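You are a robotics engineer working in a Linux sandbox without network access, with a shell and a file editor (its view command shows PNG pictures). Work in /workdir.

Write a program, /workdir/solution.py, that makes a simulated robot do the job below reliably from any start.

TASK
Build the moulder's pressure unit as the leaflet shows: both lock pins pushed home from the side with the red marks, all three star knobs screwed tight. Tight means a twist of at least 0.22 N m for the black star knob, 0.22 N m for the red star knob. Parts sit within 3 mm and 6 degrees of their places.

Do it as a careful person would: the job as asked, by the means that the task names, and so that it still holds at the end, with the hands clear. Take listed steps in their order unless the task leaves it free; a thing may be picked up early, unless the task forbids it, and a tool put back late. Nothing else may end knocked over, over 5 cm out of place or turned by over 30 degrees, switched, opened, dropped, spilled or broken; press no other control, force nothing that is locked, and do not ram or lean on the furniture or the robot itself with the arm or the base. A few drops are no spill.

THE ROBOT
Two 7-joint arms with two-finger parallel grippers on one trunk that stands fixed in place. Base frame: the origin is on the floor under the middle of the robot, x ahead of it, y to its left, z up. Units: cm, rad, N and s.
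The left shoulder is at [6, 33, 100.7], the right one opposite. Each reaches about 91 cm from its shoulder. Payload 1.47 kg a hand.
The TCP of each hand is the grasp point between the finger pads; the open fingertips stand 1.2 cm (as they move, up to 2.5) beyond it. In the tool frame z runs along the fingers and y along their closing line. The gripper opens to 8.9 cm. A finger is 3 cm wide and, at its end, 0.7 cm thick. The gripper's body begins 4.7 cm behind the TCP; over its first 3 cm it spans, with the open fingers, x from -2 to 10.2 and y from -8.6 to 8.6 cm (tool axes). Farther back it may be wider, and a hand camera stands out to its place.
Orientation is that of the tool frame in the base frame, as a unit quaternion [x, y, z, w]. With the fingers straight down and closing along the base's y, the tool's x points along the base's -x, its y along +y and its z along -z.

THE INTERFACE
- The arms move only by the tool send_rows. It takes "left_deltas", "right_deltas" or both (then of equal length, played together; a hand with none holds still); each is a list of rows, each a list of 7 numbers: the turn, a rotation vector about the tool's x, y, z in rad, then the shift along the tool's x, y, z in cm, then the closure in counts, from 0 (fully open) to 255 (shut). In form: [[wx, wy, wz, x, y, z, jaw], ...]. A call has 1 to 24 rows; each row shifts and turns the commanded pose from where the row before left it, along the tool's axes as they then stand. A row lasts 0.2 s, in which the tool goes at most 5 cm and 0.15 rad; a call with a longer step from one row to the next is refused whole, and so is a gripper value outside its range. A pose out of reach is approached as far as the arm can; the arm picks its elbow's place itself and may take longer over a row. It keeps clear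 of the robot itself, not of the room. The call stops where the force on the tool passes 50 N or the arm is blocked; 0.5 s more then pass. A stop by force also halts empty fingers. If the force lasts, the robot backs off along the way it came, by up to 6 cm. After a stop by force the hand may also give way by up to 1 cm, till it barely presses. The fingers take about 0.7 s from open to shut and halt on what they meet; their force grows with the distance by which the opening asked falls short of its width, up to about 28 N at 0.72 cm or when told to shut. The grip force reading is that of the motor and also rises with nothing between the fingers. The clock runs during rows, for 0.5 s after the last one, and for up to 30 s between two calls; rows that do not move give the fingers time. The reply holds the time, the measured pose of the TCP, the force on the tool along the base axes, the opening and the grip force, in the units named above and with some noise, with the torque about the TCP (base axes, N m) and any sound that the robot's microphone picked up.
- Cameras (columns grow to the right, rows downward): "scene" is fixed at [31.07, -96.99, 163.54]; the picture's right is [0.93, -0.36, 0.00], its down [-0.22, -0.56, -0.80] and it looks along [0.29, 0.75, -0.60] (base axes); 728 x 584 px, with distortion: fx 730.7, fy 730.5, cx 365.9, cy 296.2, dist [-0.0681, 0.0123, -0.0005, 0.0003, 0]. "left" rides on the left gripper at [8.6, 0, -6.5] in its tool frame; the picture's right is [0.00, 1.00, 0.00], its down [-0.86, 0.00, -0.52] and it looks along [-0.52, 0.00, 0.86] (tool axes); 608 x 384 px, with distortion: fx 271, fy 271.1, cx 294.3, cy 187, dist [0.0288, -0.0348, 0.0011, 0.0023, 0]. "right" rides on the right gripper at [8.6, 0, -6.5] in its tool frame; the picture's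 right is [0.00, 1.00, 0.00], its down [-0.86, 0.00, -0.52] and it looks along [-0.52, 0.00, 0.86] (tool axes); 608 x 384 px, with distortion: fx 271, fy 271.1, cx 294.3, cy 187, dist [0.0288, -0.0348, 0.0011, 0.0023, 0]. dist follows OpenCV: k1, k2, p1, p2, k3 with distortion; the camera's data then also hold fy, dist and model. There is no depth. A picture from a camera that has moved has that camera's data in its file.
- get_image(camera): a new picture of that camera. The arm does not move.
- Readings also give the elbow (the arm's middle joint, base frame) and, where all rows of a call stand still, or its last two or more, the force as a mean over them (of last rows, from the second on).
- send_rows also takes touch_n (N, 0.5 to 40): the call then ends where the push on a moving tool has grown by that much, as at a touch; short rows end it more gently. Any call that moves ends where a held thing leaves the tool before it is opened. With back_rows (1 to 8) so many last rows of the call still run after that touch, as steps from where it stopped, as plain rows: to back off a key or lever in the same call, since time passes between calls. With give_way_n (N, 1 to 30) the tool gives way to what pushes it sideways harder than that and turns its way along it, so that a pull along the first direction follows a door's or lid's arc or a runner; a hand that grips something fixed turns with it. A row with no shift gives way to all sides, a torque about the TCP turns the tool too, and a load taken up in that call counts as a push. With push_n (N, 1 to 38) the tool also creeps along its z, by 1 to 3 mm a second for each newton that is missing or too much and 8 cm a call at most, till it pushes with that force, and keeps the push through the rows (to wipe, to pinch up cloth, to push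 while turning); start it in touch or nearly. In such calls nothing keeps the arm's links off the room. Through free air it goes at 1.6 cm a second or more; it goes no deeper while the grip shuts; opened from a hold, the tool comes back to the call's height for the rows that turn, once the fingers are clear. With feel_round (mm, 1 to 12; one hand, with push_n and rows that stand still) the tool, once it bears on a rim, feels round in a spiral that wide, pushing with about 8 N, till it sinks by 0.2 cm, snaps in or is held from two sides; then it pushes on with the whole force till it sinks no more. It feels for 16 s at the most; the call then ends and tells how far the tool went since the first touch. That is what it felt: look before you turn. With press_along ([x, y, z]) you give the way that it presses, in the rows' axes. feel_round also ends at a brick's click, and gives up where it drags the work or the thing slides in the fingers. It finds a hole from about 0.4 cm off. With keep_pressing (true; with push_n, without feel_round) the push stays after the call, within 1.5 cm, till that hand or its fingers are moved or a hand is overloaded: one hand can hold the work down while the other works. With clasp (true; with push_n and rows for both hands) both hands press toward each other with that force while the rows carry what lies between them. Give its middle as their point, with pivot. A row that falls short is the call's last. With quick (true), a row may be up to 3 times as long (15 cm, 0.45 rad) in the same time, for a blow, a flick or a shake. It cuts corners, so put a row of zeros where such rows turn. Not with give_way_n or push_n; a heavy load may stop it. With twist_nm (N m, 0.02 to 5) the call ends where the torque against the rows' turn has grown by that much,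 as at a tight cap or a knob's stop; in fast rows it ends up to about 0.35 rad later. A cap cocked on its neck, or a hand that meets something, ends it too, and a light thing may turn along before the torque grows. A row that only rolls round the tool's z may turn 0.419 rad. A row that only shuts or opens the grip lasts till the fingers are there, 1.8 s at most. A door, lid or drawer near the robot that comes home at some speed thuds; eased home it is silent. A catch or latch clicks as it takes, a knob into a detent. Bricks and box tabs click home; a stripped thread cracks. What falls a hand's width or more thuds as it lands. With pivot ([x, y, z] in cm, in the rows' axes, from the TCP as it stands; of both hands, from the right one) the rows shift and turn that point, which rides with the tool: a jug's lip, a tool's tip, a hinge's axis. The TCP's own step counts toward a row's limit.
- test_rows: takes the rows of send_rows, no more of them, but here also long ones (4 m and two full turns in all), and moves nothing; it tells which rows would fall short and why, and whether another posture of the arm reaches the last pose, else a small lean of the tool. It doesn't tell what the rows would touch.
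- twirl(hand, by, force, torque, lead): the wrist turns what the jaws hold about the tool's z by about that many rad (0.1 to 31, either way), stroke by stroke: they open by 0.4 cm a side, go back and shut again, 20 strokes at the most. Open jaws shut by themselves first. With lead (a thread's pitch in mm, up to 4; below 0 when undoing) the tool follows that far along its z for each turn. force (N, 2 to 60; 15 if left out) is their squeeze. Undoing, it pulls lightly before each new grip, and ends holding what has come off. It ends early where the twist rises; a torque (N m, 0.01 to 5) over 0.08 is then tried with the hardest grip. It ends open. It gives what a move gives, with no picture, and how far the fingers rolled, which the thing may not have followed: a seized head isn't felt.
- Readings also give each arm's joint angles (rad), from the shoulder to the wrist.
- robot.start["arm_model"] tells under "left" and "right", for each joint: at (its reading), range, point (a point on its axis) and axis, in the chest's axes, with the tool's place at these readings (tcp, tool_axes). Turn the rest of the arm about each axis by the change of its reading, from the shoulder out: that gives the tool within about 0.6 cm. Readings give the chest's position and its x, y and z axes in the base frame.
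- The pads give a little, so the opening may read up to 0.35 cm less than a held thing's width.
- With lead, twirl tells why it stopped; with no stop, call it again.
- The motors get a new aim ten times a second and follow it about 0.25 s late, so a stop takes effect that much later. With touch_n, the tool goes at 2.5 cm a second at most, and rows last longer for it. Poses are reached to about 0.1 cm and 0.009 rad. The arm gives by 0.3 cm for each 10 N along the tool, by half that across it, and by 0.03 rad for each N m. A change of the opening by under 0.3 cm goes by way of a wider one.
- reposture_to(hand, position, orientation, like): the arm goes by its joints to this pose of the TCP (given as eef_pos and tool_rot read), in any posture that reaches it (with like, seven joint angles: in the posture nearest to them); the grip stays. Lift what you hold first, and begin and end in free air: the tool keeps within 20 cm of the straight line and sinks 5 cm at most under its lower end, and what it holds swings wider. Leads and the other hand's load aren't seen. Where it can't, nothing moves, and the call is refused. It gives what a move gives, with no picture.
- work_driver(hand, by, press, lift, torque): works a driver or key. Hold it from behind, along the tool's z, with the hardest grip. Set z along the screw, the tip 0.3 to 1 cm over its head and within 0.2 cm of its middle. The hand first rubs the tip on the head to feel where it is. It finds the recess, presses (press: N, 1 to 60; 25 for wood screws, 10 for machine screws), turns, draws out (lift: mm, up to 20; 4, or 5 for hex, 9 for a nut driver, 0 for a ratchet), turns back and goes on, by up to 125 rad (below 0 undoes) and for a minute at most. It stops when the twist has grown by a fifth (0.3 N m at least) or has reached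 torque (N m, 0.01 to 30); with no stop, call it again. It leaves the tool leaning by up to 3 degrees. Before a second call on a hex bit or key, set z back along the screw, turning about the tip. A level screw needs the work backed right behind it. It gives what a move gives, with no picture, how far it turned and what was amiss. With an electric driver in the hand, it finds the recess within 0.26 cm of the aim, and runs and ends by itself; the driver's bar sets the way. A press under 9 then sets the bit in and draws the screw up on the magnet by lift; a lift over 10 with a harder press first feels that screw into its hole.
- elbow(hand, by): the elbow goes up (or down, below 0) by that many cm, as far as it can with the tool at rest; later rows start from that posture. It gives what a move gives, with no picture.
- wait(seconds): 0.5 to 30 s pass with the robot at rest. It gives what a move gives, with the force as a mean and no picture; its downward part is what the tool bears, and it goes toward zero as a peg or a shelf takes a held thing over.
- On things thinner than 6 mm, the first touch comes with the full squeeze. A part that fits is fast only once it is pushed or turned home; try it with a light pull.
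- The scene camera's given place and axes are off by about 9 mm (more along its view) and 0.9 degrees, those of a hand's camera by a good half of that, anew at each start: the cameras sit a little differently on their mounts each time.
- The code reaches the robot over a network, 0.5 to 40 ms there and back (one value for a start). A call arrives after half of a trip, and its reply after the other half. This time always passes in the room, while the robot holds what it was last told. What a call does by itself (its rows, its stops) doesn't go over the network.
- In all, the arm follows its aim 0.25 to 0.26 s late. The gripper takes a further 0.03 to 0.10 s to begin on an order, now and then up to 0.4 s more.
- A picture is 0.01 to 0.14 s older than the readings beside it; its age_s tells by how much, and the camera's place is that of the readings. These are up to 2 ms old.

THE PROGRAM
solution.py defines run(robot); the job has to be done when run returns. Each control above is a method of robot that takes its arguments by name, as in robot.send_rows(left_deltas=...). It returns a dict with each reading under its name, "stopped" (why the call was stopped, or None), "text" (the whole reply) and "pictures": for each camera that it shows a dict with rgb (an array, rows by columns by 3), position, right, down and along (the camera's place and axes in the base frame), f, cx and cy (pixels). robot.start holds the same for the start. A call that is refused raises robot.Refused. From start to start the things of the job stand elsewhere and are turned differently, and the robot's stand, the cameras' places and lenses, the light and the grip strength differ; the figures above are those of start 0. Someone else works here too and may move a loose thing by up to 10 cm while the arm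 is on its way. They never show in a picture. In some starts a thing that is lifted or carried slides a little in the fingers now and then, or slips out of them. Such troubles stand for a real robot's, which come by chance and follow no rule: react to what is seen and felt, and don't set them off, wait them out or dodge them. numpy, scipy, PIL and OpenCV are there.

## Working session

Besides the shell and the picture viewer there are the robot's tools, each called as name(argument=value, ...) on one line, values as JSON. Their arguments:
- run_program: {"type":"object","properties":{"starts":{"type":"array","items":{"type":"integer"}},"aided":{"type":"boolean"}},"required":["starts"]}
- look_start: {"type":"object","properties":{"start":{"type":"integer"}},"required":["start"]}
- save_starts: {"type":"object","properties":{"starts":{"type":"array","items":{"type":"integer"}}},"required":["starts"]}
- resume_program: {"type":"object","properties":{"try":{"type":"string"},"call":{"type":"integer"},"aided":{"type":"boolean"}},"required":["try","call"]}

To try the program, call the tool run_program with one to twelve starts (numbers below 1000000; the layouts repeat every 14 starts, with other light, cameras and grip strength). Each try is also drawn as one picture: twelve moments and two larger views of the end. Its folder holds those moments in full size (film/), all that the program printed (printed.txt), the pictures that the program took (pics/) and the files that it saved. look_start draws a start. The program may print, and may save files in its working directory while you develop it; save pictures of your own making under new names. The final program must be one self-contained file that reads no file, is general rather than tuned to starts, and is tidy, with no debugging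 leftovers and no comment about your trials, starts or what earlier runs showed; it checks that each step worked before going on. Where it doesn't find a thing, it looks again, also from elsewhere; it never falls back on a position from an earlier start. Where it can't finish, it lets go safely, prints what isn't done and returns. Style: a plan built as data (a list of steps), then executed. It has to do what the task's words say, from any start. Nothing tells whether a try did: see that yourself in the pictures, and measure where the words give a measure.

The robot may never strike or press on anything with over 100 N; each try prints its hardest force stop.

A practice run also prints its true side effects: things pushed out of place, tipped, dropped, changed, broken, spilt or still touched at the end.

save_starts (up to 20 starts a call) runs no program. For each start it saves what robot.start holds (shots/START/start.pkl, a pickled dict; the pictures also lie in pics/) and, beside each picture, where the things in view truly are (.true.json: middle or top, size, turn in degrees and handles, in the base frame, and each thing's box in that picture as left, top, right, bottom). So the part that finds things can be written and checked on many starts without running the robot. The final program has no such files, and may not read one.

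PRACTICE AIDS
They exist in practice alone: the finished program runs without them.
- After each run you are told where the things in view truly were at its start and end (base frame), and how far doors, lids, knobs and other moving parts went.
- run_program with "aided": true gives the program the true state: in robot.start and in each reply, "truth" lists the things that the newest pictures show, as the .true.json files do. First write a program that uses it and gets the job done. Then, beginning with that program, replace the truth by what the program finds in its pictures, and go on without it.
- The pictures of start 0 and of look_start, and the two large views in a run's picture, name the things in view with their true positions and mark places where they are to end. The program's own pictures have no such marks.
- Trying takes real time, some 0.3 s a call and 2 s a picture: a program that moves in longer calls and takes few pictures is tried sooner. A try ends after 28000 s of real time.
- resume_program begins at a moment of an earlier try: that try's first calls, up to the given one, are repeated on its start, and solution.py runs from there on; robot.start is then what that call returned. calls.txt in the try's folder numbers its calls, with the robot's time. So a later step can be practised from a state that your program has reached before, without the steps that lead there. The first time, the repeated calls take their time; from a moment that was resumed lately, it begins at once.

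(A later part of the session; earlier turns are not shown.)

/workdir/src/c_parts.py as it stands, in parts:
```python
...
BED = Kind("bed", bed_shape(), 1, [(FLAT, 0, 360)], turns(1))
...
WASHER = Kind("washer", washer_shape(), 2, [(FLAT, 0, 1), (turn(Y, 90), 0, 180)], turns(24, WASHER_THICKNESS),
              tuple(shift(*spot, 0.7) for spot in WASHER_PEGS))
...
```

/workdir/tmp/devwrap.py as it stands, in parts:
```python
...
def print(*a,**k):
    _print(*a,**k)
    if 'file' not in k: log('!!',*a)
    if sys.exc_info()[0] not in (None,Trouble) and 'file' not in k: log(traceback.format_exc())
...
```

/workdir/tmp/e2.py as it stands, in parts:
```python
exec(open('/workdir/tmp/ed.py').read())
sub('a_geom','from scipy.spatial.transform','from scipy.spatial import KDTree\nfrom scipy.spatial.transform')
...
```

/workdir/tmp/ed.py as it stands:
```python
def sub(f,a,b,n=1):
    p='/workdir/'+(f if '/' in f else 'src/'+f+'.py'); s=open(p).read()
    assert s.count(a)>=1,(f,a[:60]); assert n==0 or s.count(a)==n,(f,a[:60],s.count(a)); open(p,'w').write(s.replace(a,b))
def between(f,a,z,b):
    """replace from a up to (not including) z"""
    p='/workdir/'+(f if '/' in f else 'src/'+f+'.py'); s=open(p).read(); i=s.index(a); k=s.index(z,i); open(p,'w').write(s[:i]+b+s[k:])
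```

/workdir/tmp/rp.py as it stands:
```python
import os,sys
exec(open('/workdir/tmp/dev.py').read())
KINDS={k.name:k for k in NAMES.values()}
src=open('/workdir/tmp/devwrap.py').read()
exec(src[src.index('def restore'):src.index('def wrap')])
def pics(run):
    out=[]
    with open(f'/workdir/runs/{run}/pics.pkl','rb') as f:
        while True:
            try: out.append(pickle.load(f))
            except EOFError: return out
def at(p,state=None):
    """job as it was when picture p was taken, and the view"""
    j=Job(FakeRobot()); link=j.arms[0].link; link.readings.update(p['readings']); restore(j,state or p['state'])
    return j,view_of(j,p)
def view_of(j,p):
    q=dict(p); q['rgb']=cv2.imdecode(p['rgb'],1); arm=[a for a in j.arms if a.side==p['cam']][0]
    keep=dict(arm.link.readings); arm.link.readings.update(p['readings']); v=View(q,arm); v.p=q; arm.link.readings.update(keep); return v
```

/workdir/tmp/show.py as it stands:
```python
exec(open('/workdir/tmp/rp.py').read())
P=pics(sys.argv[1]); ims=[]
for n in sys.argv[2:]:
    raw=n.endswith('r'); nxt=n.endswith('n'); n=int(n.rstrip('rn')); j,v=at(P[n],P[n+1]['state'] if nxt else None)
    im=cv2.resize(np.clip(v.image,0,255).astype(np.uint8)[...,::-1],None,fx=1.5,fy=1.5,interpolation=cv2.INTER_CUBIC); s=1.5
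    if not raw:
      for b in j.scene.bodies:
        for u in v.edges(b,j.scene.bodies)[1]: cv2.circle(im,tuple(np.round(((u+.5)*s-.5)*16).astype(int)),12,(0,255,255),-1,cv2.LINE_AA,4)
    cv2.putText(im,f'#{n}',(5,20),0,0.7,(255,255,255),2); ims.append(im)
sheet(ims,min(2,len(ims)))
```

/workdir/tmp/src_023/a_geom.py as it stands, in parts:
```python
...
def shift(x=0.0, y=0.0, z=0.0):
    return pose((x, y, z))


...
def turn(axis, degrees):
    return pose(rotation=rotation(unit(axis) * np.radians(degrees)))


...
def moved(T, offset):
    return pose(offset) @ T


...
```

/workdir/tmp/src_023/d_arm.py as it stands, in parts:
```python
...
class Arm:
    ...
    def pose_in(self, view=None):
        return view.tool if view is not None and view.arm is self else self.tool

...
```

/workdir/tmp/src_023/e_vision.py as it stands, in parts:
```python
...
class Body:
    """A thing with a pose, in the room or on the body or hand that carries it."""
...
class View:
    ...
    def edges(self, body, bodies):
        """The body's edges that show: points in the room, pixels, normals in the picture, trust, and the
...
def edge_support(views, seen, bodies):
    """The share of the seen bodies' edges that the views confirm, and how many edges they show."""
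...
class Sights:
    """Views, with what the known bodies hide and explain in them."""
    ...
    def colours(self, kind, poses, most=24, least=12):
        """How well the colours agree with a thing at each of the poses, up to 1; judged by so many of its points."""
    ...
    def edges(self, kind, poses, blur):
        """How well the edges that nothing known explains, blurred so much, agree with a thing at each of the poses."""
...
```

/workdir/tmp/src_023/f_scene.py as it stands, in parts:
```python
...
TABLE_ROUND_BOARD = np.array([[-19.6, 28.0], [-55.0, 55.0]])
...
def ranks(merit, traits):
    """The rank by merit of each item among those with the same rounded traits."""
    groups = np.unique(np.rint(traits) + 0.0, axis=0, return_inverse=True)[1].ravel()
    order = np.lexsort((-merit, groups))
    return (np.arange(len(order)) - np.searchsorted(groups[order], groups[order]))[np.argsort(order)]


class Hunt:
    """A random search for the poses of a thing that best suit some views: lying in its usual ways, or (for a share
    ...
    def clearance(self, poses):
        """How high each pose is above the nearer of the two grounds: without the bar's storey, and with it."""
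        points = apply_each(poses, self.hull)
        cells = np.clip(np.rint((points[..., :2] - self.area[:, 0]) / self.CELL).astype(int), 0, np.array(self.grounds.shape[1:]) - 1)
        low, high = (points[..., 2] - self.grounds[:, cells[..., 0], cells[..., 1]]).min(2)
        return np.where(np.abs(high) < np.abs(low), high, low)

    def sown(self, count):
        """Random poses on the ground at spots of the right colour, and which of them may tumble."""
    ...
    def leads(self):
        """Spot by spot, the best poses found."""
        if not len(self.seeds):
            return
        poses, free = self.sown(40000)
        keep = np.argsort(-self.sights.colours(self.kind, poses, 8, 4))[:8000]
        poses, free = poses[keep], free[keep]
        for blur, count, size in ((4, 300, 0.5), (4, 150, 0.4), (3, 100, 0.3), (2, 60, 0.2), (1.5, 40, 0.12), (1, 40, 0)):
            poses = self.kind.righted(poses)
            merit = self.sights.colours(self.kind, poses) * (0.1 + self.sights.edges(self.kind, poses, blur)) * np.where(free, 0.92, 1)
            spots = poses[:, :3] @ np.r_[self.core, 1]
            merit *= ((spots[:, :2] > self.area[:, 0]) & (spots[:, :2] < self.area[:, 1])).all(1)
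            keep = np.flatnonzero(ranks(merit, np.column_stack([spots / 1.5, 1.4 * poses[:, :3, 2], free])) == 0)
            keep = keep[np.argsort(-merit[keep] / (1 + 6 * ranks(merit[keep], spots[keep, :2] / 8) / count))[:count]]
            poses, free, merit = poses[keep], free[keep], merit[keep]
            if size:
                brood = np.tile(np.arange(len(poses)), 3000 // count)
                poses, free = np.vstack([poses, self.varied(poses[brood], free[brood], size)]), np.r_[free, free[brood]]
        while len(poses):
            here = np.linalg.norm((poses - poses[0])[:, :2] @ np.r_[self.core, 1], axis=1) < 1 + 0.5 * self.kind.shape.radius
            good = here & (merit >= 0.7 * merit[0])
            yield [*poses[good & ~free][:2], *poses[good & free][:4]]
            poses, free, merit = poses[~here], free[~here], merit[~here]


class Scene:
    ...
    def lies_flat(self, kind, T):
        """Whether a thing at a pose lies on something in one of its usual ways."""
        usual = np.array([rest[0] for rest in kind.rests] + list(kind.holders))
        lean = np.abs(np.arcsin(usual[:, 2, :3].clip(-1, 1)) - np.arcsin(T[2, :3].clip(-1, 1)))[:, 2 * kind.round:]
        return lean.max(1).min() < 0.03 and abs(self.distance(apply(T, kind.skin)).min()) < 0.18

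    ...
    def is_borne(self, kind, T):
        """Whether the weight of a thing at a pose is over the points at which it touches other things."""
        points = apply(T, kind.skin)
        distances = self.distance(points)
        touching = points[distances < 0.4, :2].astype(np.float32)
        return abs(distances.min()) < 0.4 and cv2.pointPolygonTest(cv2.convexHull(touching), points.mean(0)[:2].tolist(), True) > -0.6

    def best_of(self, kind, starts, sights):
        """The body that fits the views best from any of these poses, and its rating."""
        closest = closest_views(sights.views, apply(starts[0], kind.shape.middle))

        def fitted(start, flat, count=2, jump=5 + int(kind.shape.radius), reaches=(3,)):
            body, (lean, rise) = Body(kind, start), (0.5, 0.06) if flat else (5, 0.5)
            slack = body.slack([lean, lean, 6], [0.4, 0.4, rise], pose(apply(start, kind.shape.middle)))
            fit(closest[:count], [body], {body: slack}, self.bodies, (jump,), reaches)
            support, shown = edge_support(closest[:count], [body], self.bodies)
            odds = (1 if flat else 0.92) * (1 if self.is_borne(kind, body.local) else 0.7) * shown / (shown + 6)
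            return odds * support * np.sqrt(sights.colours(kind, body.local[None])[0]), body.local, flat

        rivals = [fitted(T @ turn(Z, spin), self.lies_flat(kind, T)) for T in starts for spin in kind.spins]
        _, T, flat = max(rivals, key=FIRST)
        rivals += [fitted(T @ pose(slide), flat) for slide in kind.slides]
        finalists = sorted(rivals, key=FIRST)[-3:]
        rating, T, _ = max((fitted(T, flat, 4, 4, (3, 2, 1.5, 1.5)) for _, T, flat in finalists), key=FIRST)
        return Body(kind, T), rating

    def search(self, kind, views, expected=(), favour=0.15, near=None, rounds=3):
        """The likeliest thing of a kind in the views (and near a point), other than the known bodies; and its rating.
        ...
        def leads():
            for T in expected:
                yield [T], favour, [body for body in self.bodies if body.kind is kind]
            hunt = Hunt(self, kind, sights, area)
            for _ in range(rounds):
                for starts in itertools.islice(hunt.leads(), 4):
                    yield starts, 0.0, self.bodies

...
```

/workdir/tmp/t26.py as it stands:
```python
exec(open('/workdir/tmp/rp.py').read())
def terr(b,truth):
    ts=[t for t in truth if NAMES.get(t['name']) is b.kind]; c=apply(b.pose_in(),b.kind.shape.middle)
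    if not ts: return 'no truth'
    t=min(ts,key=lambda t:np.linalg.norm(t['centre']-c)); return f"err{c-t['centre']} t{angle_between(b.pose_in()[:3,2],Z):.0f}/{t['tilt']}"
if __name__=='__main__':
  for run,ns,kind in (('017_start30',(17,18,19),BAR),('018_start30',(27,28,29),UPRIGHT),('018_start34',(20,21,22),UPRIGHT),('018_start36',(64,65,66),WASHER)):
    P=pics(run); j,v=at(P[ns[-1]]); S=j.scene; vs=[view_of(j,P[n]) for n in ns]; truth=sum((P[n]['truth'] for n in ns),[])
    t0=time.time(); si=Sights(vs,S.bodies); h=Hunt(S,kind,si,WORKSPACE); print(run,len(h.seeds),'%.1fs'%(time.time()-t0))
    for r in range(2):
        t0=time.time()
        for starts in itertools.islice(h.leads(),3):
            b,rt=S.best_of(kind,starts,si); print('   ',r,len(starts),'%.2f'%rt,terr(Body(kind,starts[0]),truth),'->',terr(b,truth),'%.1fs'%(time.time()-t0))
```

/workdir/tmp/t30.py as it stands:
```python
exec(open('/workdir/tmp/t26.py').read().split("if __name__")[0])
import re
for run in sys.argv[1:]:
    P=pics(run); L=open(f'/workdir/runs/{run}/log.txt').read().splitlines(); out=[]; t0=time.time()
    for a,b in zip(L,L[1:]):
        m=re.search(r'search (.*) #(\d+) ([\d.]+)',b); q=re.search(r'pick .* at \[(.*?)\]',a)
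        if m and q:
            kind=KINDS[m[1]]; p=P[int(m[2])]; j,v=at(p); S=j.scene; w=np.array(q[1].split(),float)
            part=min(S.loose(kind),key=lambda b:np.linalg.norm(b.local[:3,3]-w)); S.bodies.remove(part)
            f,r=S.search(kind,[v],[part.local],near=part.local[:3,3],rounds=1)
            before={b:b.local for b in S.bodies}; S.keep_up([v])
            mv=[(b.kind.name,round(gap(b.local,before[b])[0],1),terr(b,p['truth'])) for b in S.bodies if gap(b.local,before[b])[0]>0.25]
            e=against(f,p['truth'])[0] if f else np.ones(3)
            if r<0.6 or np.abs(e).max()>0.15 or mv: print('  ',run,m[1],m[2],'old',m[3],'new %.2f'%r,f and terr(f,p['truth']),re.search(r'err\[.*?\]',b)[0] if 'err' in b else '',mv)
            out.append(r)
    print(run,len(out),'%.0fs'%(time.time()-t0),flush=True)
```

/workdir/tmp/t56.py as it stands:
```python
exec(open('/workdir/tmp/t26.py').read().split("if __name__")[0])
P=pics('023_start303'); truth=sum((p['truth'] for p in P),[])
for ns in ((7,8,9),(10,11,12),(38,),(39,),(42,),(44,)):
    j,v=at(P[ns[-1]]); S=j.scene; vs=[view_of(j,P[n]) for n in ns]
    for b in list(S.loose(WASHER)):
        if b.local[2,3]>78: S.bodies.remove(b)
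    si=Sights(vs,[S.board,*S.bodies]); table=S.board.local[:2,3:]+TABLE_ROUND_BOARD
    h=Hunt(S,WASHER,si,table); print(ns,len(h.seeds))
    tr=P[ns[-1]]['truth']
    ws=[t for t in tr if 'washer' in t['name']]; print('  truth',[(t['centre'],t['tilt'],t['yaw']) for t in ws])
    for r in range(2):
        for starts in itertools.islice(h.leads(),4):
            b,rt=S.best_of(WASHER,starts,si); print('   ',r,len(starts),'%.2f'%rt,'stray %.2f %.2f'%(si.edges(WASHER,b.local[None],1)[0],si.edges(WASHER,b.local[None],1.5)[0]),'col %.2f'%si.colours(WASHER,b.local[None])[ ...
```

View /workdir/tmp/a.png

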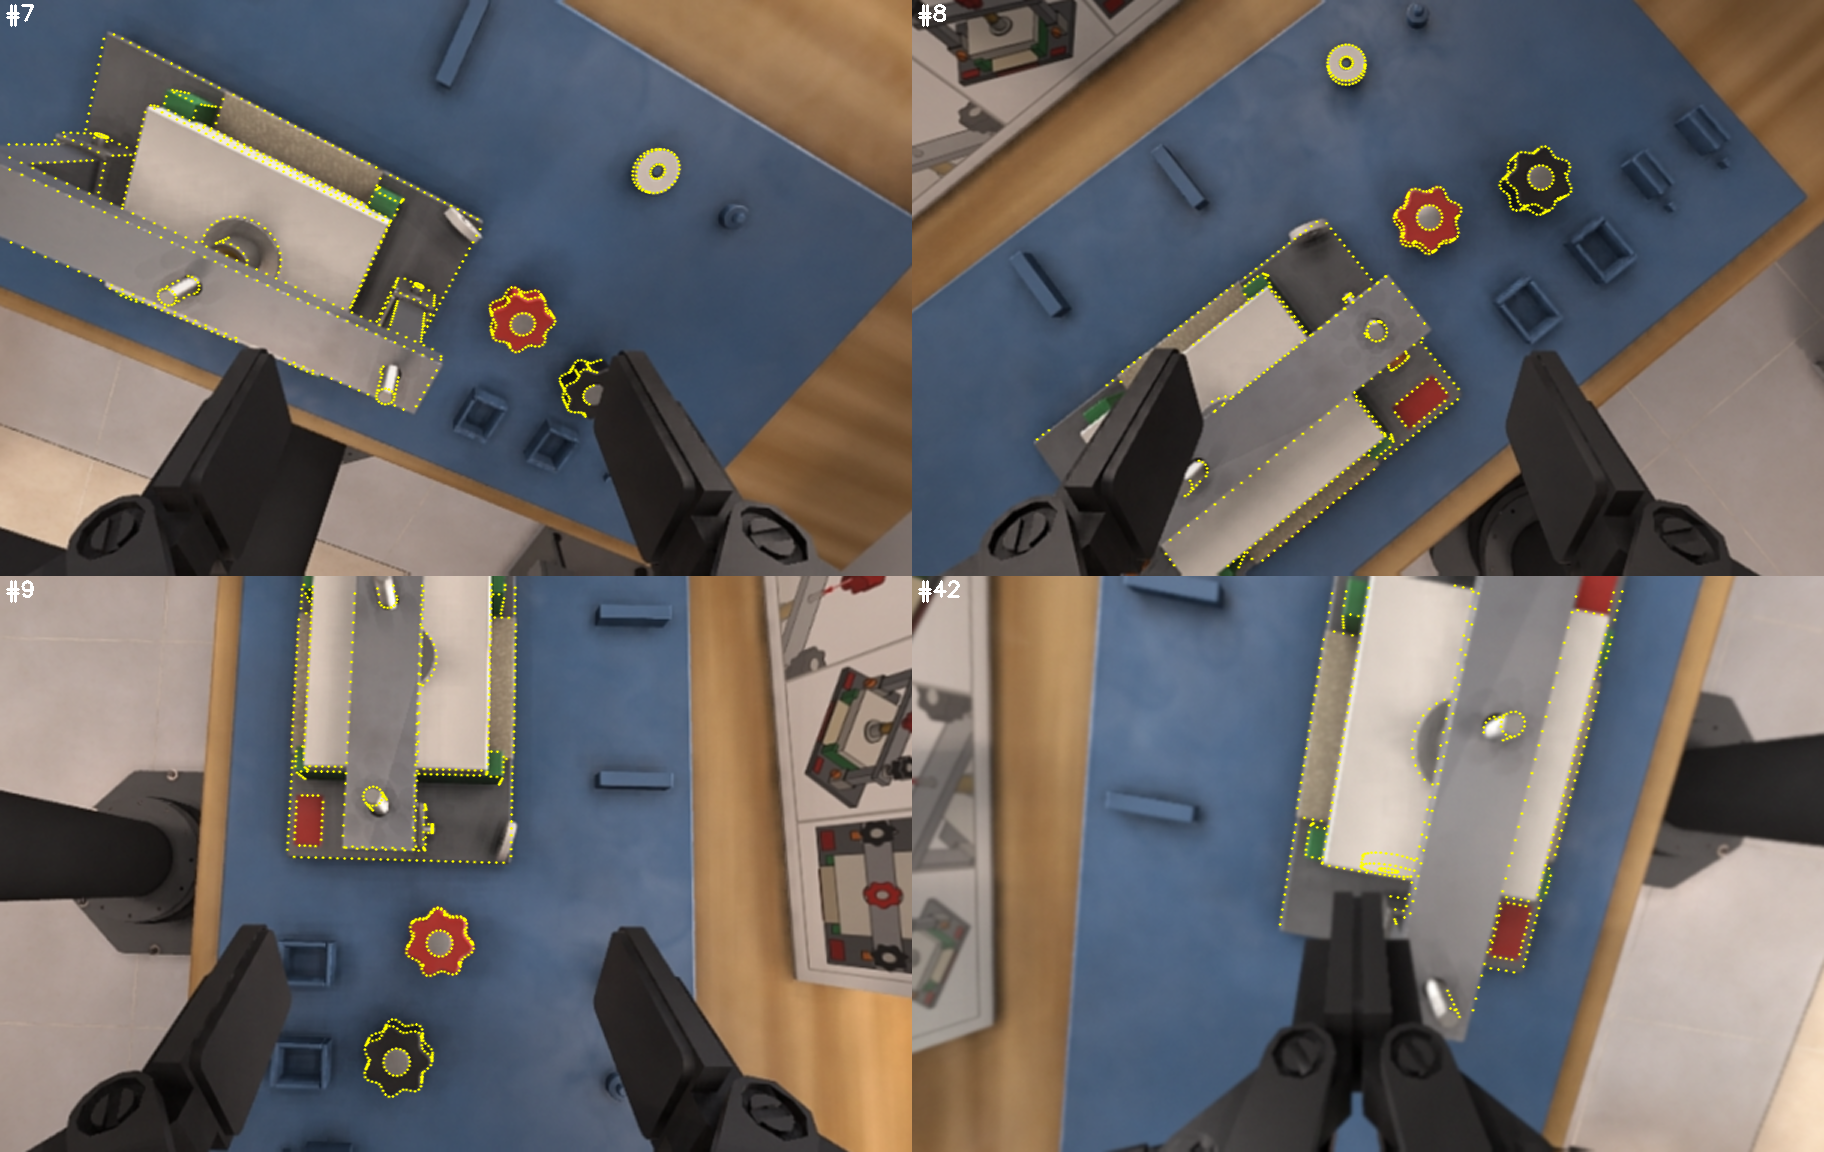

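```bash
cd /workdir; export OMP_NUM_THREADS=1 OPENBLAS_NUM_THREADS=1; cat > tmp/t57.py <<'E'
exec(open('/workdir/tmp/t26.py').read().split("if __name__")[0])
P=pics('023_start303')
ns=(7,8,9)
j,v=at(P[ns[-1]]); S=j.scene; vs=[view_of(j,P[n]) for n in ns]
si=Sights(vs,[S.board,*S.bodies]); table=S.board.local[:2,3:]+TABLE_ROUND_BOARD
h=Hunt(S,WASHER,si,table)
c=np.array([72.5,-1.2,77.6])
best=max(((S.best_of(WASHER,[moved(turn(Z,y)@turn(Y,90)@shift(z=-.25),c)],si)) for y in range(0,180,10)),key=lambda t:t[1]); b,r=best; T=b.local
print(r,T[:3,3],T[:3,2],'borne',S.is_borne(WASHER,T),S.lies_flat(WASHER,T),'clear',h.clearance(T[None]))
for vv in vs:
    s1=Sights([vv],[S.board,*S.bodies]); print('col',s1.colours(WASHER,T[None]),'edges',[s1.edges(WASHER,T[None],bl) for bl in (4,2,1)],edge_support([vv],[b],S.bodies))
print('all',si.colours(WASHER,T[None]),[si.edges(WASHER,T[None],bl) for bl in (4,2,1)])
near=np.linalg.norm(h.seeds-c,axis=1)<1.5; print(near.sum(),h.odds[near].sum()/h.odds.sum())
print(si.colours(WASHER,T[None],8,4))
poses,free=h.sown(40000); col=si.colours(WASHER,poses,8,4); print(np.sort(-col)[[1000,4000,8000,12000]])
near=np.linalg.norm(poses[:,:3,3]-c,axis=1)<1.0; print(near.sum(),np.sort(col[near])[::-1][:10])
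E
python tmp/t57.py
```

```text
0.6241301239335527 [72.23 -1.12 77.58] [ 0.96 -0.28  0.01] borne True True clear [0.05]
col [1.] edges [array([0.3]), array([0.26]), array([0.22])] (np.float64(0.7520350817733779), np.float64(54.5))
col [0.39] edges [array([0.29]), array([0.26]), array([0.23])] (np.float64(0.7723034952688254), np.float64(45.5))
col [0.96] edges [array([0.34]), array([0.22]), array([0.15])] (np.float64(0.677847571891342), np.float64(45.5))
all [0.78] [array([0.4]), array([0.32]), array([0.26])]
41 0.008082838766256772
[0.83]
[-1.   -1.   -1.   -0.99]
246 [0.99 0.89 0.87 0.86 0.86 0.84 0.84 0.84 0.82 0.79]
```

```bash
cd /workdir; export OMP_NUM_THREADS=1 OPENBLAS_NUM_THREADS=1; cat > tmp/t58.py <<'E'
# stray-edge values of true parts (loose or seated) in the views of runs
exec(open('/workdir/tmp/t26.py').read().split("if __name__")[0])
import re,collections
out=collections.defaultdict(list)
for run in sys.argv[1:]:
    P=pics(run)
    for n in range(16,len(P),2):
        j,v=at(P[n]); S=j.scene
        for b in S.bodies:
            if b.kind is BED or isinstance(b.parent,Arm): continue
            sup,shown=edge_support([v],[b],S.bodies)
            if shown<25 or sup<0.6: continue
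            si=Sights([v],[S.board,*[o for o in S.bodies if o is not b]])
            out[b.kind.name,b.parent is None].append(si.edges(b.kind,b.pose_in()[None],1)[0])
for k in sorted(out): print(k,len(out[k]),np.percentile(out[k],[0,2,10,50,90]))
E
python tmp/t58.py 022_start300 022_start304 > tmp/o1.txt & python tmp/t58.py 022_start306 022_start313 > tmp/o2.txt; wait; cat tmp/o1.txt tmp/o2.txt
```

```text
('black star knob', False) 3 [0.23 0.23 0.24 0.26 0.3 ]
('black star knob', True) 21 [0.2  0.23 0.26 0.33 0.38]
('bridge bar', False) 15 [0.11 0.11 0.14 0.2  0.24]
('bridge bar', True) 18 [0.18 0.22 0.3  0.39 0.46]
('gap sleeve', False) 3 [0.15 0.16 0.19 0.33 0.36]
('gap sleeve', True) 3 [0.25 0.26 0.28 0.37 0.38]
('lock pin', False) 6 [0.13 0.14 0.16 0.21 0.24]
('lock pin', True) 3 [0.31 0.31 0.31 0.32 0.32]
('pressure plate', False) 29 [0.14 0.14 0.17 0.25 0.32]
('pressure plate', True) 16 [0.   0.09 0.32 0.42 0.44]
('red star knob', False) 3 [0.29 0.29 0.3  0.32 0.35]
('red star knob', True) 2 [0.14 0.14 0.16 0.25 0.34]
('side guide', False) 8 [0.11 0.12 0.13 0.37 0.39]
('side guide', True) 10 [0.2  0.2  0.22 0.25 0.36]
('upright', False) 27 [0.16 0.16 0.18 0.24 0.28]
('upright', True) 1 [0.36 0.36 0.36 0.36 0.36]
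('washer', False) 8 [0.02 0.05 0.21 0.32 0.36]
('washer', True) 22 [0.29 0.33 0.39 0.44 0.46]
('black star knob', False) 6 [0.23 0.24 0.24 0.28 0.31]
('black star knob', True) 16 [0.13 0.19 0.31 0.37 0.4 ]
('bridge bar', False) 11 [0.05 0.06 0.08 0.19 0.27]
('bridge bar', True) 14 [0.23 0.23 0.23 0.38 0.46]
('gap sleeve', False) 1 [0.34 0.34 0.34 0.34 0.34]
('gap sleeve', True) 6 [0.32 0.33 0.35 0.41 0.44]
('lock pin', False) 8 [0.08 0.08 0.08 0.16 0.22]
('lock pin', True) 9 [0.33 0.33 0.34 0.36 0.38]
('pressure plate', False) 22 [0.12 0.14 0.2  0.26 0.32]
('pressure plate', True) 7 [0.27 0.27 0.28 0.34 0.41]
('red star knob', False) 2 [0.3  0.3  0.31 0.33 0.35]
('red star knob', True) 8 [0.   0.04 0.2  0.33 0.41]
('side guide', False) 9 [0.06 0.07 0.08 0.28 0.36]
('side guide', True) 5 [0.29 0.29 0.3  0.35 0.45]
('upright', False) 12 [0.13 0.14 0.18 0.23 0.27]
('upright', True) 3 [0.23 0.24 0.25 0.32 0.33]
('washer', False) 2 [0.26 0.26 0.26 0.29 0.32]
('washer', True) 16 [0.34 0.35 0.37 0.43 0.45]
```

```bash
cd /workdir; export OMP_NUM_THREADS=1 OPENBLAS_NUM_THREADS=1; cat > tmp/e1.py <<'E'
exec(open('/workdir/tmp/ed.py').read())
sub('f_scene','''        keep = np.argsort(-self.sights.colours(self.kind, poses, 8, 4))[:8000]
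''','''        merit = self.sights.colours(self.kind, poses, 8, 4)
        keep = np.argsort(-merit / (1 + ranks(merit, poses[:, :2, 3] / 3) / 500))[:8000]
''')
sub('f_scene','''        """The body that fits the views best from any of these poses, and its rating."""''','''        """The body that fits the views best from any of these poses, and its rating. Edges that belong to known
        things say little for it."""''')
sub('f_scene','''        return Body(kind, T), rating

    def search''','''        return Body(kind, T), rating * min(1, 0.2 + 5 * sights.edges(kind, T[None], 1)[0])

    def search''')
sub('f_scene','itertools.islice(hunt.leads(), 4)','itertools.islice(hunt.leads(), 4 if near is not None else 7)')
E
python tmp/e1.py; sed -i 's/itertools.islice(h.leads(),4)/itertools.islice(h.leads(),7)/' tmp/t56.py; python tmp/t56.py | awk '$3>0.35 || NF<8 || /truth/'
```

```text
(7, 8, 9) 4097
  truth [([80.5, -10.5, 75.9], 0, -90.0), ([72.5, -1.2, 77.6], 90, -106.0)]
    0 4 0.61 stray 0.30 0.33 col 0.81 [72.71 -1.28 77.55] err[-0.03 -0.01 -0.06] t91/90 False
    1 4 0.61 stray 0.30 0.33 col 0.81 [72.71 -1.28 77.55] err[-0.03 -0.01 -0.06] t91/90 False
(10, 11, 12) 1378
  truth [([80.5, -10.5, 75.9], 0, -90.0), ([72.5, -1.2, 77.6], 90, -106.0)]
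(38,) 1773
  truth [([80.5, -10.5, 75.9], 0, -90.0), ([72.5, -1.2, 77.6], 90, -106.0)]
    0 6 0.59 stray 0.17 0.19 col 0.94 [72.26 -1.19 77.54] err[ 0.   -0.05 -0.06] t89/90 False
    0 4 0.36 stray 0.22 0.24 col 1.00 [67.8  11.47 80.9 ] err[-4.91 12.56  3.38] t72/90 False
    0 2 0.37 stray 0.22 0.22 col 0.94 [51.1   4.62 74.86] err[-21.54   5.69  -2.57] t48/90 False
    0 1 0.43 stray 0.14 0.16 col 0.53 [71.45 10.87 80.63] err[-1.29 12.07  3.06] t83/90 False
    1 6 0.66 stray 0.30 0.31 col 0.97 [72.28 -1.15 77.61] err[ 0.03 -0.01  0.03] t85/90 False
    1 3 0.43 stray 0.22 0.24 col 0.99 [68.17 10.83 81.01] err[-4.54 11.94  3.49] t72/90 False
(39,) 1260
  truth [([80.5, -10.5, 75.9], 0, -90.0), ([72.5, -1.2, 77.6], 90, -106.0)]
    0 6 0.60 stray 0.31 0.31 col 0.85 [72.34 -1.19 77.4 ] err[ 0.08 -0.06 -0.17] t84/90 False
    0 4 0.46 stray 0.26 0.26 col 0.94 [51.66  7.7  75.29] err[-21.04   8.9   -2.16] t53/90 False
    0 3 0.38 stray 0.27 0.27 col 0.93 [51.33 15.94 74.85] err[-21.37  17.14  -2.6 ] t53/90 False
    0 2 0.36 stray 0.07 0.09 col 1.00 [61.13  3.92 80.78] err[-11.59   5.13   3.29] t64/90 False
    1 6 0.61 stray 0.16 0.18 col 0.89 [72.33 -1.17 77.54] err[ 0.07 -0.04 -0.03] t84/90 False
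    1 2 0.45 stray 0.25 0.26 col 0.94 [51.5   7.74 75.07] err[-21.2    8.94  -2.38] t53/90 False
    1 1 0.37 stray 0.25 0.25 col 0.91 [51.38 10.27 74.92] err[-21.32  11.47  -2.53] t53/90 False
    1 2 0.41 stray 0.09 0.12 col 1.00 [61.23  6.71 80.96] err[-11.5    7.91   3.47] t64/90 False
(42,) 2517
  truth [([80.5, -10.5, 75.9], 0, -90.0), ([72.5, -1.2, 77.6], 90, -106.0)]
    0 5 0.43 stray 0.29 0.30 col 1.00 [51.36 16.28 74.82] err[-21.34  17.48  -2.63] t53/90 False
    1 4 0.47 stray 0.21 0.24 col 1.00 [67.63  3.98 81.02] err[-4.87  4.96  3.52] t64/90 False
    1 4 0.45 stray 0.26 0.28 col 1.00 [51.61 17.08 75.2 ] err[-21.09  18.29  -2.25] t53/90 False
    1 3 0.37 stray 0.17 0.19 col 1.00 [67.63 11.55 81.25] err[-5.1  12.64  3.69] t80/90 False
(44,) 1481
  truth [([80.5, -10.5, 75.9], 0, -90.0), ([72.5, -1.2, 77.6], 90, -106.0)]
    0 6 0.38 stray 0.06 0.10 col 0.97 [70.59 12.64 81.07] err[-1.66 13.84  3.47] t91/90 False
    0 6 0.56 stray 0.28 0.30 col 0.97 [72.41 -1.38 77.4 ] err[ 0.15 -0.23 -0.16] t81/90 False
    0 4 0.41 stray 0.21 0.23 col 1.00 [67.93 11.33 80.99] err[-4.8  12.46  3.46] t74/90 False
    0 5 0.37 stray 0.20 0.20 col 0.49 [65.16 -0.2  86.38] err[-7.1   0.91  8.78] t90/90 True
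    1 5 0.36 stray 0.06 0.10 col 0.97 [70.59 12.47 80.89] err[-1.66 13.67  3.28] t91/90 False
    1 5 0.57 stray 0.32 0.34 col 0.98 [72.88 -1.21 77.81] err[0.14 0.04 0.17] t100/90 False
    1 2 0.36 stray 0.06 0.09 col 0.98 [70.57 14.98 80.9 ] err[-1.68 16.19  3.29] t91/90 False
    1 4 0.45 stray 0.23 0.25 col 0.99 [68.07 11.   81.05] err[-4.66 12.13  3.52] t74/90 False
```

```bash
cd /workdir; export OMP_NUM_THREADS=1 OPENBLAS_NUM_THREADS=1; sed -i 's/itertools.islice(hunt.leads(), 4 if near is not None else 7)/itertools.islice(hunt.leads(), 6)/' src/f_scene.py; cat tmp/t28.py; R=$(ls runs | grep -E '^022_' | tr '\n' ' '); (python tmp/t30.py $R > tmp/o1.txt 2>&1) & (timeout 550 python tmp/t28.py > tmp/o2.txt 2>&1); wait; cat tmp/o1.txt; tail -30 tmp/o2.txt
```

```text
exec(open('/workdir/tmp/dev.py').read())
KINDS={k.name:k for k in NAMES.values()}
def terr(b,truth):
    ts=[t for t in truth if NAMES.get(t['name']) is b.kind]; c=apply(b.pose_in(),b.kind.shape.middle)
    t=min(ts,key=lambda t:np.linalg.norm(t['centre']-c)); return np.linalg.norm(c-t['centre']),f"err{c-t['centre']} t{angle_between(b.pose_in()[:3,2],Z):.0f}/{t['tilt']}"
for L in eval(sys.argv[1]):
    A,V,truth=load(RUNS[L]); S=Scene(); T0=time.time(); bo,bs,cams=pickle.load(open(f'/workdir/tmp/old_scenes/scene{L}.pkl','rb'))
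    for s,a in A.items(): a.camera.local=cams[s]
    S.board=Body(BOARD,bo); S.bodies=[Body(BED,bs[0][1])]; vs=[v for v in V if v.tag=='survey']
    old=S.best_of; rows=[]
    def best_of(kind,starts,si):
        b,r=old(kind,starts,si); d,s=terr(b,truth); rows.append((kind.name,r,d,s,S.lies_flat(kind,b.local),S.is_borne(kind,b.local),b.local[:3,3])); return b,r
    S.best_of=best_of; S.add_parts(vs)
    print(L,'%.0fs'%(time.time()-T0),'n',len(S.bodies),'bad',[(b.kind.name,terr(b,truth)[1]) for b in S.bodies[1:] if terr(b,truth)[0]>0.25],flush=True)
    for n,r,d,s,f,bn,p in rows:
        if (d<0.5 and (r<0.55 or not bn)) or (d>=0.5 and r>0.35): print('     ',n,'%.2f'%r,s,'flat'*int(f),'borne'*int(bn),p if d>.5 else '')
    for k in PARTS:
        if sum(b.kind is k and terr(b,truth)[0]<0.25 for b in S.bodies)<k.count: print('  MISSING',k.name,[(t['centre'],t['tilt']) for t in truth if NAMES.get(t['name']) is k],[('%.2f'%r,s) for n,r,d,s,*_ in rows if n==k.name][:8])
022_start300 15 5s
   022_start301 black star knob 86 old 0.44 new 0.43 err[ 0.05 -0.16 -0.24] t89/90 err[-0.03 -0.17 -0.27] []
   022_start301 black star knob 93 old 0.59 new 0.59 err[ 0.   -0.14 -0.08] t90/90 err[ 0.   -0.14 -0.08] []
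   022_start301 red star knob 101 old 0.89 new 0.89 err[-0.07 -0.02  0.28] t0/0 err[-0.07 -0.02  0.28] []
022_start301 17 9s
   022_start302 gap sleeve 59 old 0.72 new 0.72 err[-0.12 -0.03  0.04] t0/0 err[-0.12 -0.03  0.04] [('black star knob', np.float64(0.4), 'err[-0.08  0.02  0.05] t0/0'), ('black star knob', np.float64(0.4), 'err[-0.03  0.07  0.06] t0/0')]
   022_start302 red star knob 88 old 0.56 new 0.56 err[ 0.01 -0.11  0.03] t179/180 err[ 0.01 -0.11  0.03] []
022_start302 16 7s
   022_start303 side guide 48 old 0.78 new 0.78 err[-0.01  0.15 -0.11] t91/90 err[-0.01  0.15 -0.11] []
022_start303 13 3s
   022_start304 black star knob 83 old 0.55 new 0.55 err[-0.11 -0.05  0.06] t90/90 err[-0.11 -0.05  0.06] []
022_start304 16 5s
022_start305 15 3s
   022_start306 washer 62 old 0.92 new 0.92 err[-0.01 -0.02  0.06] t0/0 err[-0.01 -0.02  0.06] [('black star knob', np.float64(0.4), 'err[ 0.04 -0.03  0.05] t0/0')]
022_start306 15 4s
   022_start307 red star knob 92 old 0.92 new 0.92 err[ 0.05 -0.05  0.22] t1/0 err[ 0.05 -0.05  0.22] []
022_start307 15 4s
   022_start308 lock pin 24 old 0.71 new 0.71 err[-0.    0.01 -0.03] t90/90 err[-0.    0.01 -0.03] [('black star knob', np.float64(0.3), 'err[-0.31  0.19  0.21] t1/0')]
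022_start308 14 3s
   022_start309 gap sleeve 50 old 0.77 new 0.77 err[-0.01 -0.05  0.05] t0/0 err[-0.01 -0.05  0.05] [('red star knob', np.float64(0.3), 'err[ 0.01 -0.09  0.11] t0/0'), ('black star knob', np.float64(0.5), 'err[-0.12  0.01  0.06] t0/0')]
   022_start309 red star knob 84 old 0.88 new 0.88 err[ 0.05 -0.02  0.25] t0/0 err[ 0.05 -0.02  0.25] []
022_start309 14 6s
   022_start311 side guide 50 old 0.73 new 0.75 err[-0.23  3.98 -1.  ] t90/6 err[ 0.28 -0.29 -0.31] []
   022_start311 side guide 51 old 0.70 new 0.67 err[-0.58  2.1  -0.44] t90/6 err[-0.86  4.38 -1.01] []
   022_start311 side guide 52 old 0.60 new 0.64 err[-0.05  0.33  0.17] t5/6 err[ 0.93 -5.4   0.02] []
   022_start311 side guide 53 old 0.81 new 0.81 err[ 0.65 -3.08  0.01] t89/6 err[ 0.65 -3.08  0.01] []
   022_start311 side guide 54 old 0.85 new 0.85 err[ 0.56 -2.47 -0.01] t88/6 err[ 0.56 -2.47 -0.01] []
   022_start311 side guide 55 old 0.71 new 0.71 err[ 0.5  -2.23 -0.05] t88/6 err[ 0.5  -2.23 -0.05] []
   022_start311 red star knob 111 old 0.86 new 0.86 err[ 0.13 -0.    0.17] t0/0 err[ 0.13 -0.    0.17] []
022_start311 22 9s
   022_start313 upright 20 old 0.72 new 0.72 err[-0.02  0.47  0.24] t11/0 err[-0.04  0.03  0.03] []
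   022_start313 washer 75 old 0.79 new 0.79 err[0.01 0.08 0.21] t60/69 err[0.01 0.08 0.21] [('red star knob', np.float64(0.3), 'err[0.06 0.38 0.11] t0/0')]
   022_start313 black star knob 92 old 0.98 new 0.98 err[0.01 0.04 0.04] t1/0 err[0.01 0.04 0.04] [('red star knob', np.float64(0.4), 'err[0.   0.11 0.05] t1/0')]
022_start313 17 6s
Traceback (most recent call last):
  File "/workdir/tmp/t28.py", line 6, in <module>
    for L in eval(sys.argv[1]):
                  ~~~~~~~~^^^
IndexError: list index out of range
```

```bash
cd /workdir; export OMP_NUM_THREADS=1 OPENBLAS_NUM_THREADS=1; (timeout 550 python tmp/t28.py 'range(14)' > tmp/o2.txt 2>&1 &) ; grep -n "#1[6-9]\|#2[0-1]" runs/022_start313/log.txt | head; echo; grep -n -A32 "side guide 2" runs/022_start311/log.txt | cut -c1-200 | head -60; python tmp/show.py 022_start311 49 50 52 53 55 56
```

```text
5:[57 103s]   search upright #16 0.80 (array([ 59.48, -15.95,  75.  ]), 'err[-0.03  0.04  0.05] t0/0 y-0.1')
12:[71 120s]   unit #18 0.89 moved [ 0.05 -0.02 -0.    0.03] err[-0.01  0.11  0.01] t0/0 y0.3
13:[71 120s]   held #18 0.76 d[-0.    0.04  0.01] r[-0.1 -0.1 -0.1] err[-0.03 -0.04 -0.04] t0/0 y-0.4 open 2.63
16:[79 133s]   unit #19 0.81 moved [-0.13  0.03  0.03  0.  ] err[0.01 0.14 0.01] t0/0 y0.1
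17:[79 133s]   placed #19 0.78 d[-0.03 -0.01 -0.06] r[-0.3 -0.   0.1] err[-0.1  -0.03  0.  ] t0/0 y0.3
20:[85 140s]   search upright #20 0.72 (array([59.47, -9.49, 74.98]), 'err[-0.04  0.03  0.03] t0/0 y0.2')

113:[270 397s] == 7 put on side guide 2 real 1039
114-[270 397s]  pick side guide left 1.0 at [59.74 47.31 74.81] (14,1 h85) (20,0 h-71)
115-[275 406s]   search side guide #50 0.73 (array([61.06, 47.34, 75.49]), 'err[ 0.28 -0.29 -0.31] t90/6 y-88.2')
116-[275 406s]   replan 3.41
117-[275 406s]  pick side guide left 5.2 at [61.06 47.34 75.49] (-25,-0 h-97) (60,0 h-97)
118-[281 418s]   search side guide #51 0.70 (array([57.76, 51.74, 74.79]), 'err[-0.86  4.38 -1.01] t90/6 y74.2')
119-[281 418s]   replan 4.01
120-[281 418s]  pick side guide left 5.5 at [57.76 51.74 74.79] (-20,0 h77) (70,0 h14)
121-[286 430s]   search side guide #52 0.60 (array([61.71, 42.25, 75.83]), 'err[ 0.93 -5.4   0.02] t90/6 y-49.1')
122-[286 430s]   replan 4.01
123-[286 430s]  pick side guide left 5.3 at [61.71 42.25 75.83] (-20,0 h84) (70,0 h14)
124-[291 439s]   search side guide #53 0.81 (array([61.43, 44.55, 75.79]), 'err[ 0.65 -3.08  0.01] t89/6 y35.2')
125-[291 439s]   replan 4.01
126-[291 439s]  pick side guide left 5.2 at [61.43 44.55 75.79] (-20,-1 h82) (70,0 h-78)
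127-[294 444s]   search side guide #54 0.85 (array([61.34, 45.15, 75.76]), 'err[ 0.56 -2.47 -0.01] t88/6 y14.2')
128-[294 444s]   replan 4.01
129-[294 444s]  pick side guide left 5.1 at [61.34 45.15 75.76] (-20,-2 h83) (70,0 h-78)
130-[297 449s]   search side guide #55 0.71 (array([61.28, 45.39, 75.71]), 'err[ 0.5  -2.23 -0.05] t88/6 y4.1')
131-[300 455s]    shut 1.6 before [-0.01  0.01 -0.15] after [ 0.06 -0.16 -0.03 -0.01  0.02 -0.15] F [-0.2 -0.5  0.7]
132:[300 455s] !! put on side guide 2: the fingers missed the side guide
133-[314 475s]   search side guide #58 0.80 (array([60.05, 47.42, 74.86]), 'err[ 0.11 -0.07  0.14] t7/6 y0.2')
134-[314 475s]  pick side guide left 1.0 at [60.05 47.42 74.86] (14,1 h86) (20,0 h-71)
135-[319 482s]   search side guide #59 0.85 (array([60.04, 47.44, 74.81]), 'err[ 0.12 -0.04  0.1 ] t6/6 y-0.1')
136-[322 486s]    shut 1.58 before [ 0.05 -0.02  0.05] after [-0.06  0.1  -0.08  0.07 -0.03  0.04] F [-0.9  0.1 -0.1]
137-[322 486s]   picked 1.58
138-[325 490s]    swing 10 cm 1.4 s
139-[326 492s]    swing 8 cm 1.4 s
140-[327 493s]    swing 9 cm 1.6 s
141-[328 495s]    swing 10 cm 1.4 s
142-[329 496s]    swing 10 cm 1.4 s
143-[335 505s]   unit #61 0.78 moved [ 0.02  0.05 -0.05 -0.04] err[-0.03 -0.1  -0.01] t0/0 y0.2
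144-[335 505s]   held #61 0.72 d[0.02 0.01 0.03] r[ 0.1  0.4 -0.2] err[0.01 0.04 0.05] t1/1 y-0.2 open 1.58
145-[337 510s]    touch 4 short [ 0.02 -0.01  0.5 ] F [1.7 0.3 0.4]
146-[337 510s]   press_in True off [ 0.02 -0.01  0.1 ] F [1.7 0.3 0.4] M [-0.04 -0.03  0.06]
147-[341 513s]   unit #62 0.80 moved [ 0.02  0.01 -0.   -0.01] err[-0.04 -0.1  -0.02] t0/0 y0.2
148-[341 513s]   placed #62 0.80 d[-0.04  0.04  0.08] r[-0.2  0.4 -0.1] err[ 0.04 -0.01  0.05] t0/0 y0.1
149-[341 513s] == 8 lay in the pressure plate real 1303
150-[341 513s]  pick pressure plate left 0.4 at [68.25 26.19 75.01] (10,-0 h-7) (10,0 h-7)
151-[347 521s]   search pressure plate #63 0.96 (array([68.19, 26.26, 75.01]), 'err[ 0.   -0.05  0.01] t0/0 y0.1')
152-[350 525s]    shut 2.36 before [-0.01 -0.12 -0.05] after [-0.16  0.32 -0.14 -0.02 -0.12 -0.05] F [-0.8 -0.6  0.9]
153-[350 525s]   picked 2.36
154-[353 529s]    swing 8 cm 1.0 s
155-[354 530s]    swing 11 cm 1.1 s
156-[355 532s]    swing 8 cm 1.7 s
157-[361 538s]   unit #65 0.80 moved [-0.01 -0.08 -0.09 -0.04] err[ 0.03 -0.13 -0.07] t0/0 y0.2
158-[361 538s]   held #65 0.79 d[0.01 0.02 0.02] r[ 0.1 -0.3  0.2] err[ 0.04 -0.04  0.01] t1/0 y-0.2 open 2.36
159-[363 542s]    touch 4 short [ 0.1  -0.09  0.47] F [-0.4  0.4 -1.3]
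160-[363 542s]   press_in True off [ 0.1  -0.09  0.07] F [-0.4  0.4 -1.3] M [ 0.02 -0.03 -0.02]
161-[367 546s]   unit #66 0.83 moved [ 0.01  0.01 -0.02  0.03] err[ 0.02 -0.12 -0.04] t0/0 y0.2
162-[367 546s]   placed #66 0.82 d[-0.12  0.12 -0.01] r[-0.2 -0.3  0.1] err[ 0.04 -0.03 -0.04] t0/0 y0.3
163-[367 546s] == 9 put on the gap sleeve real 1383
164-[367 546s]  pick gap sleeve left 3.6 at [ 52.03 -29.09  74.77] (63,-0 h52) (-20,0 h-80)
```

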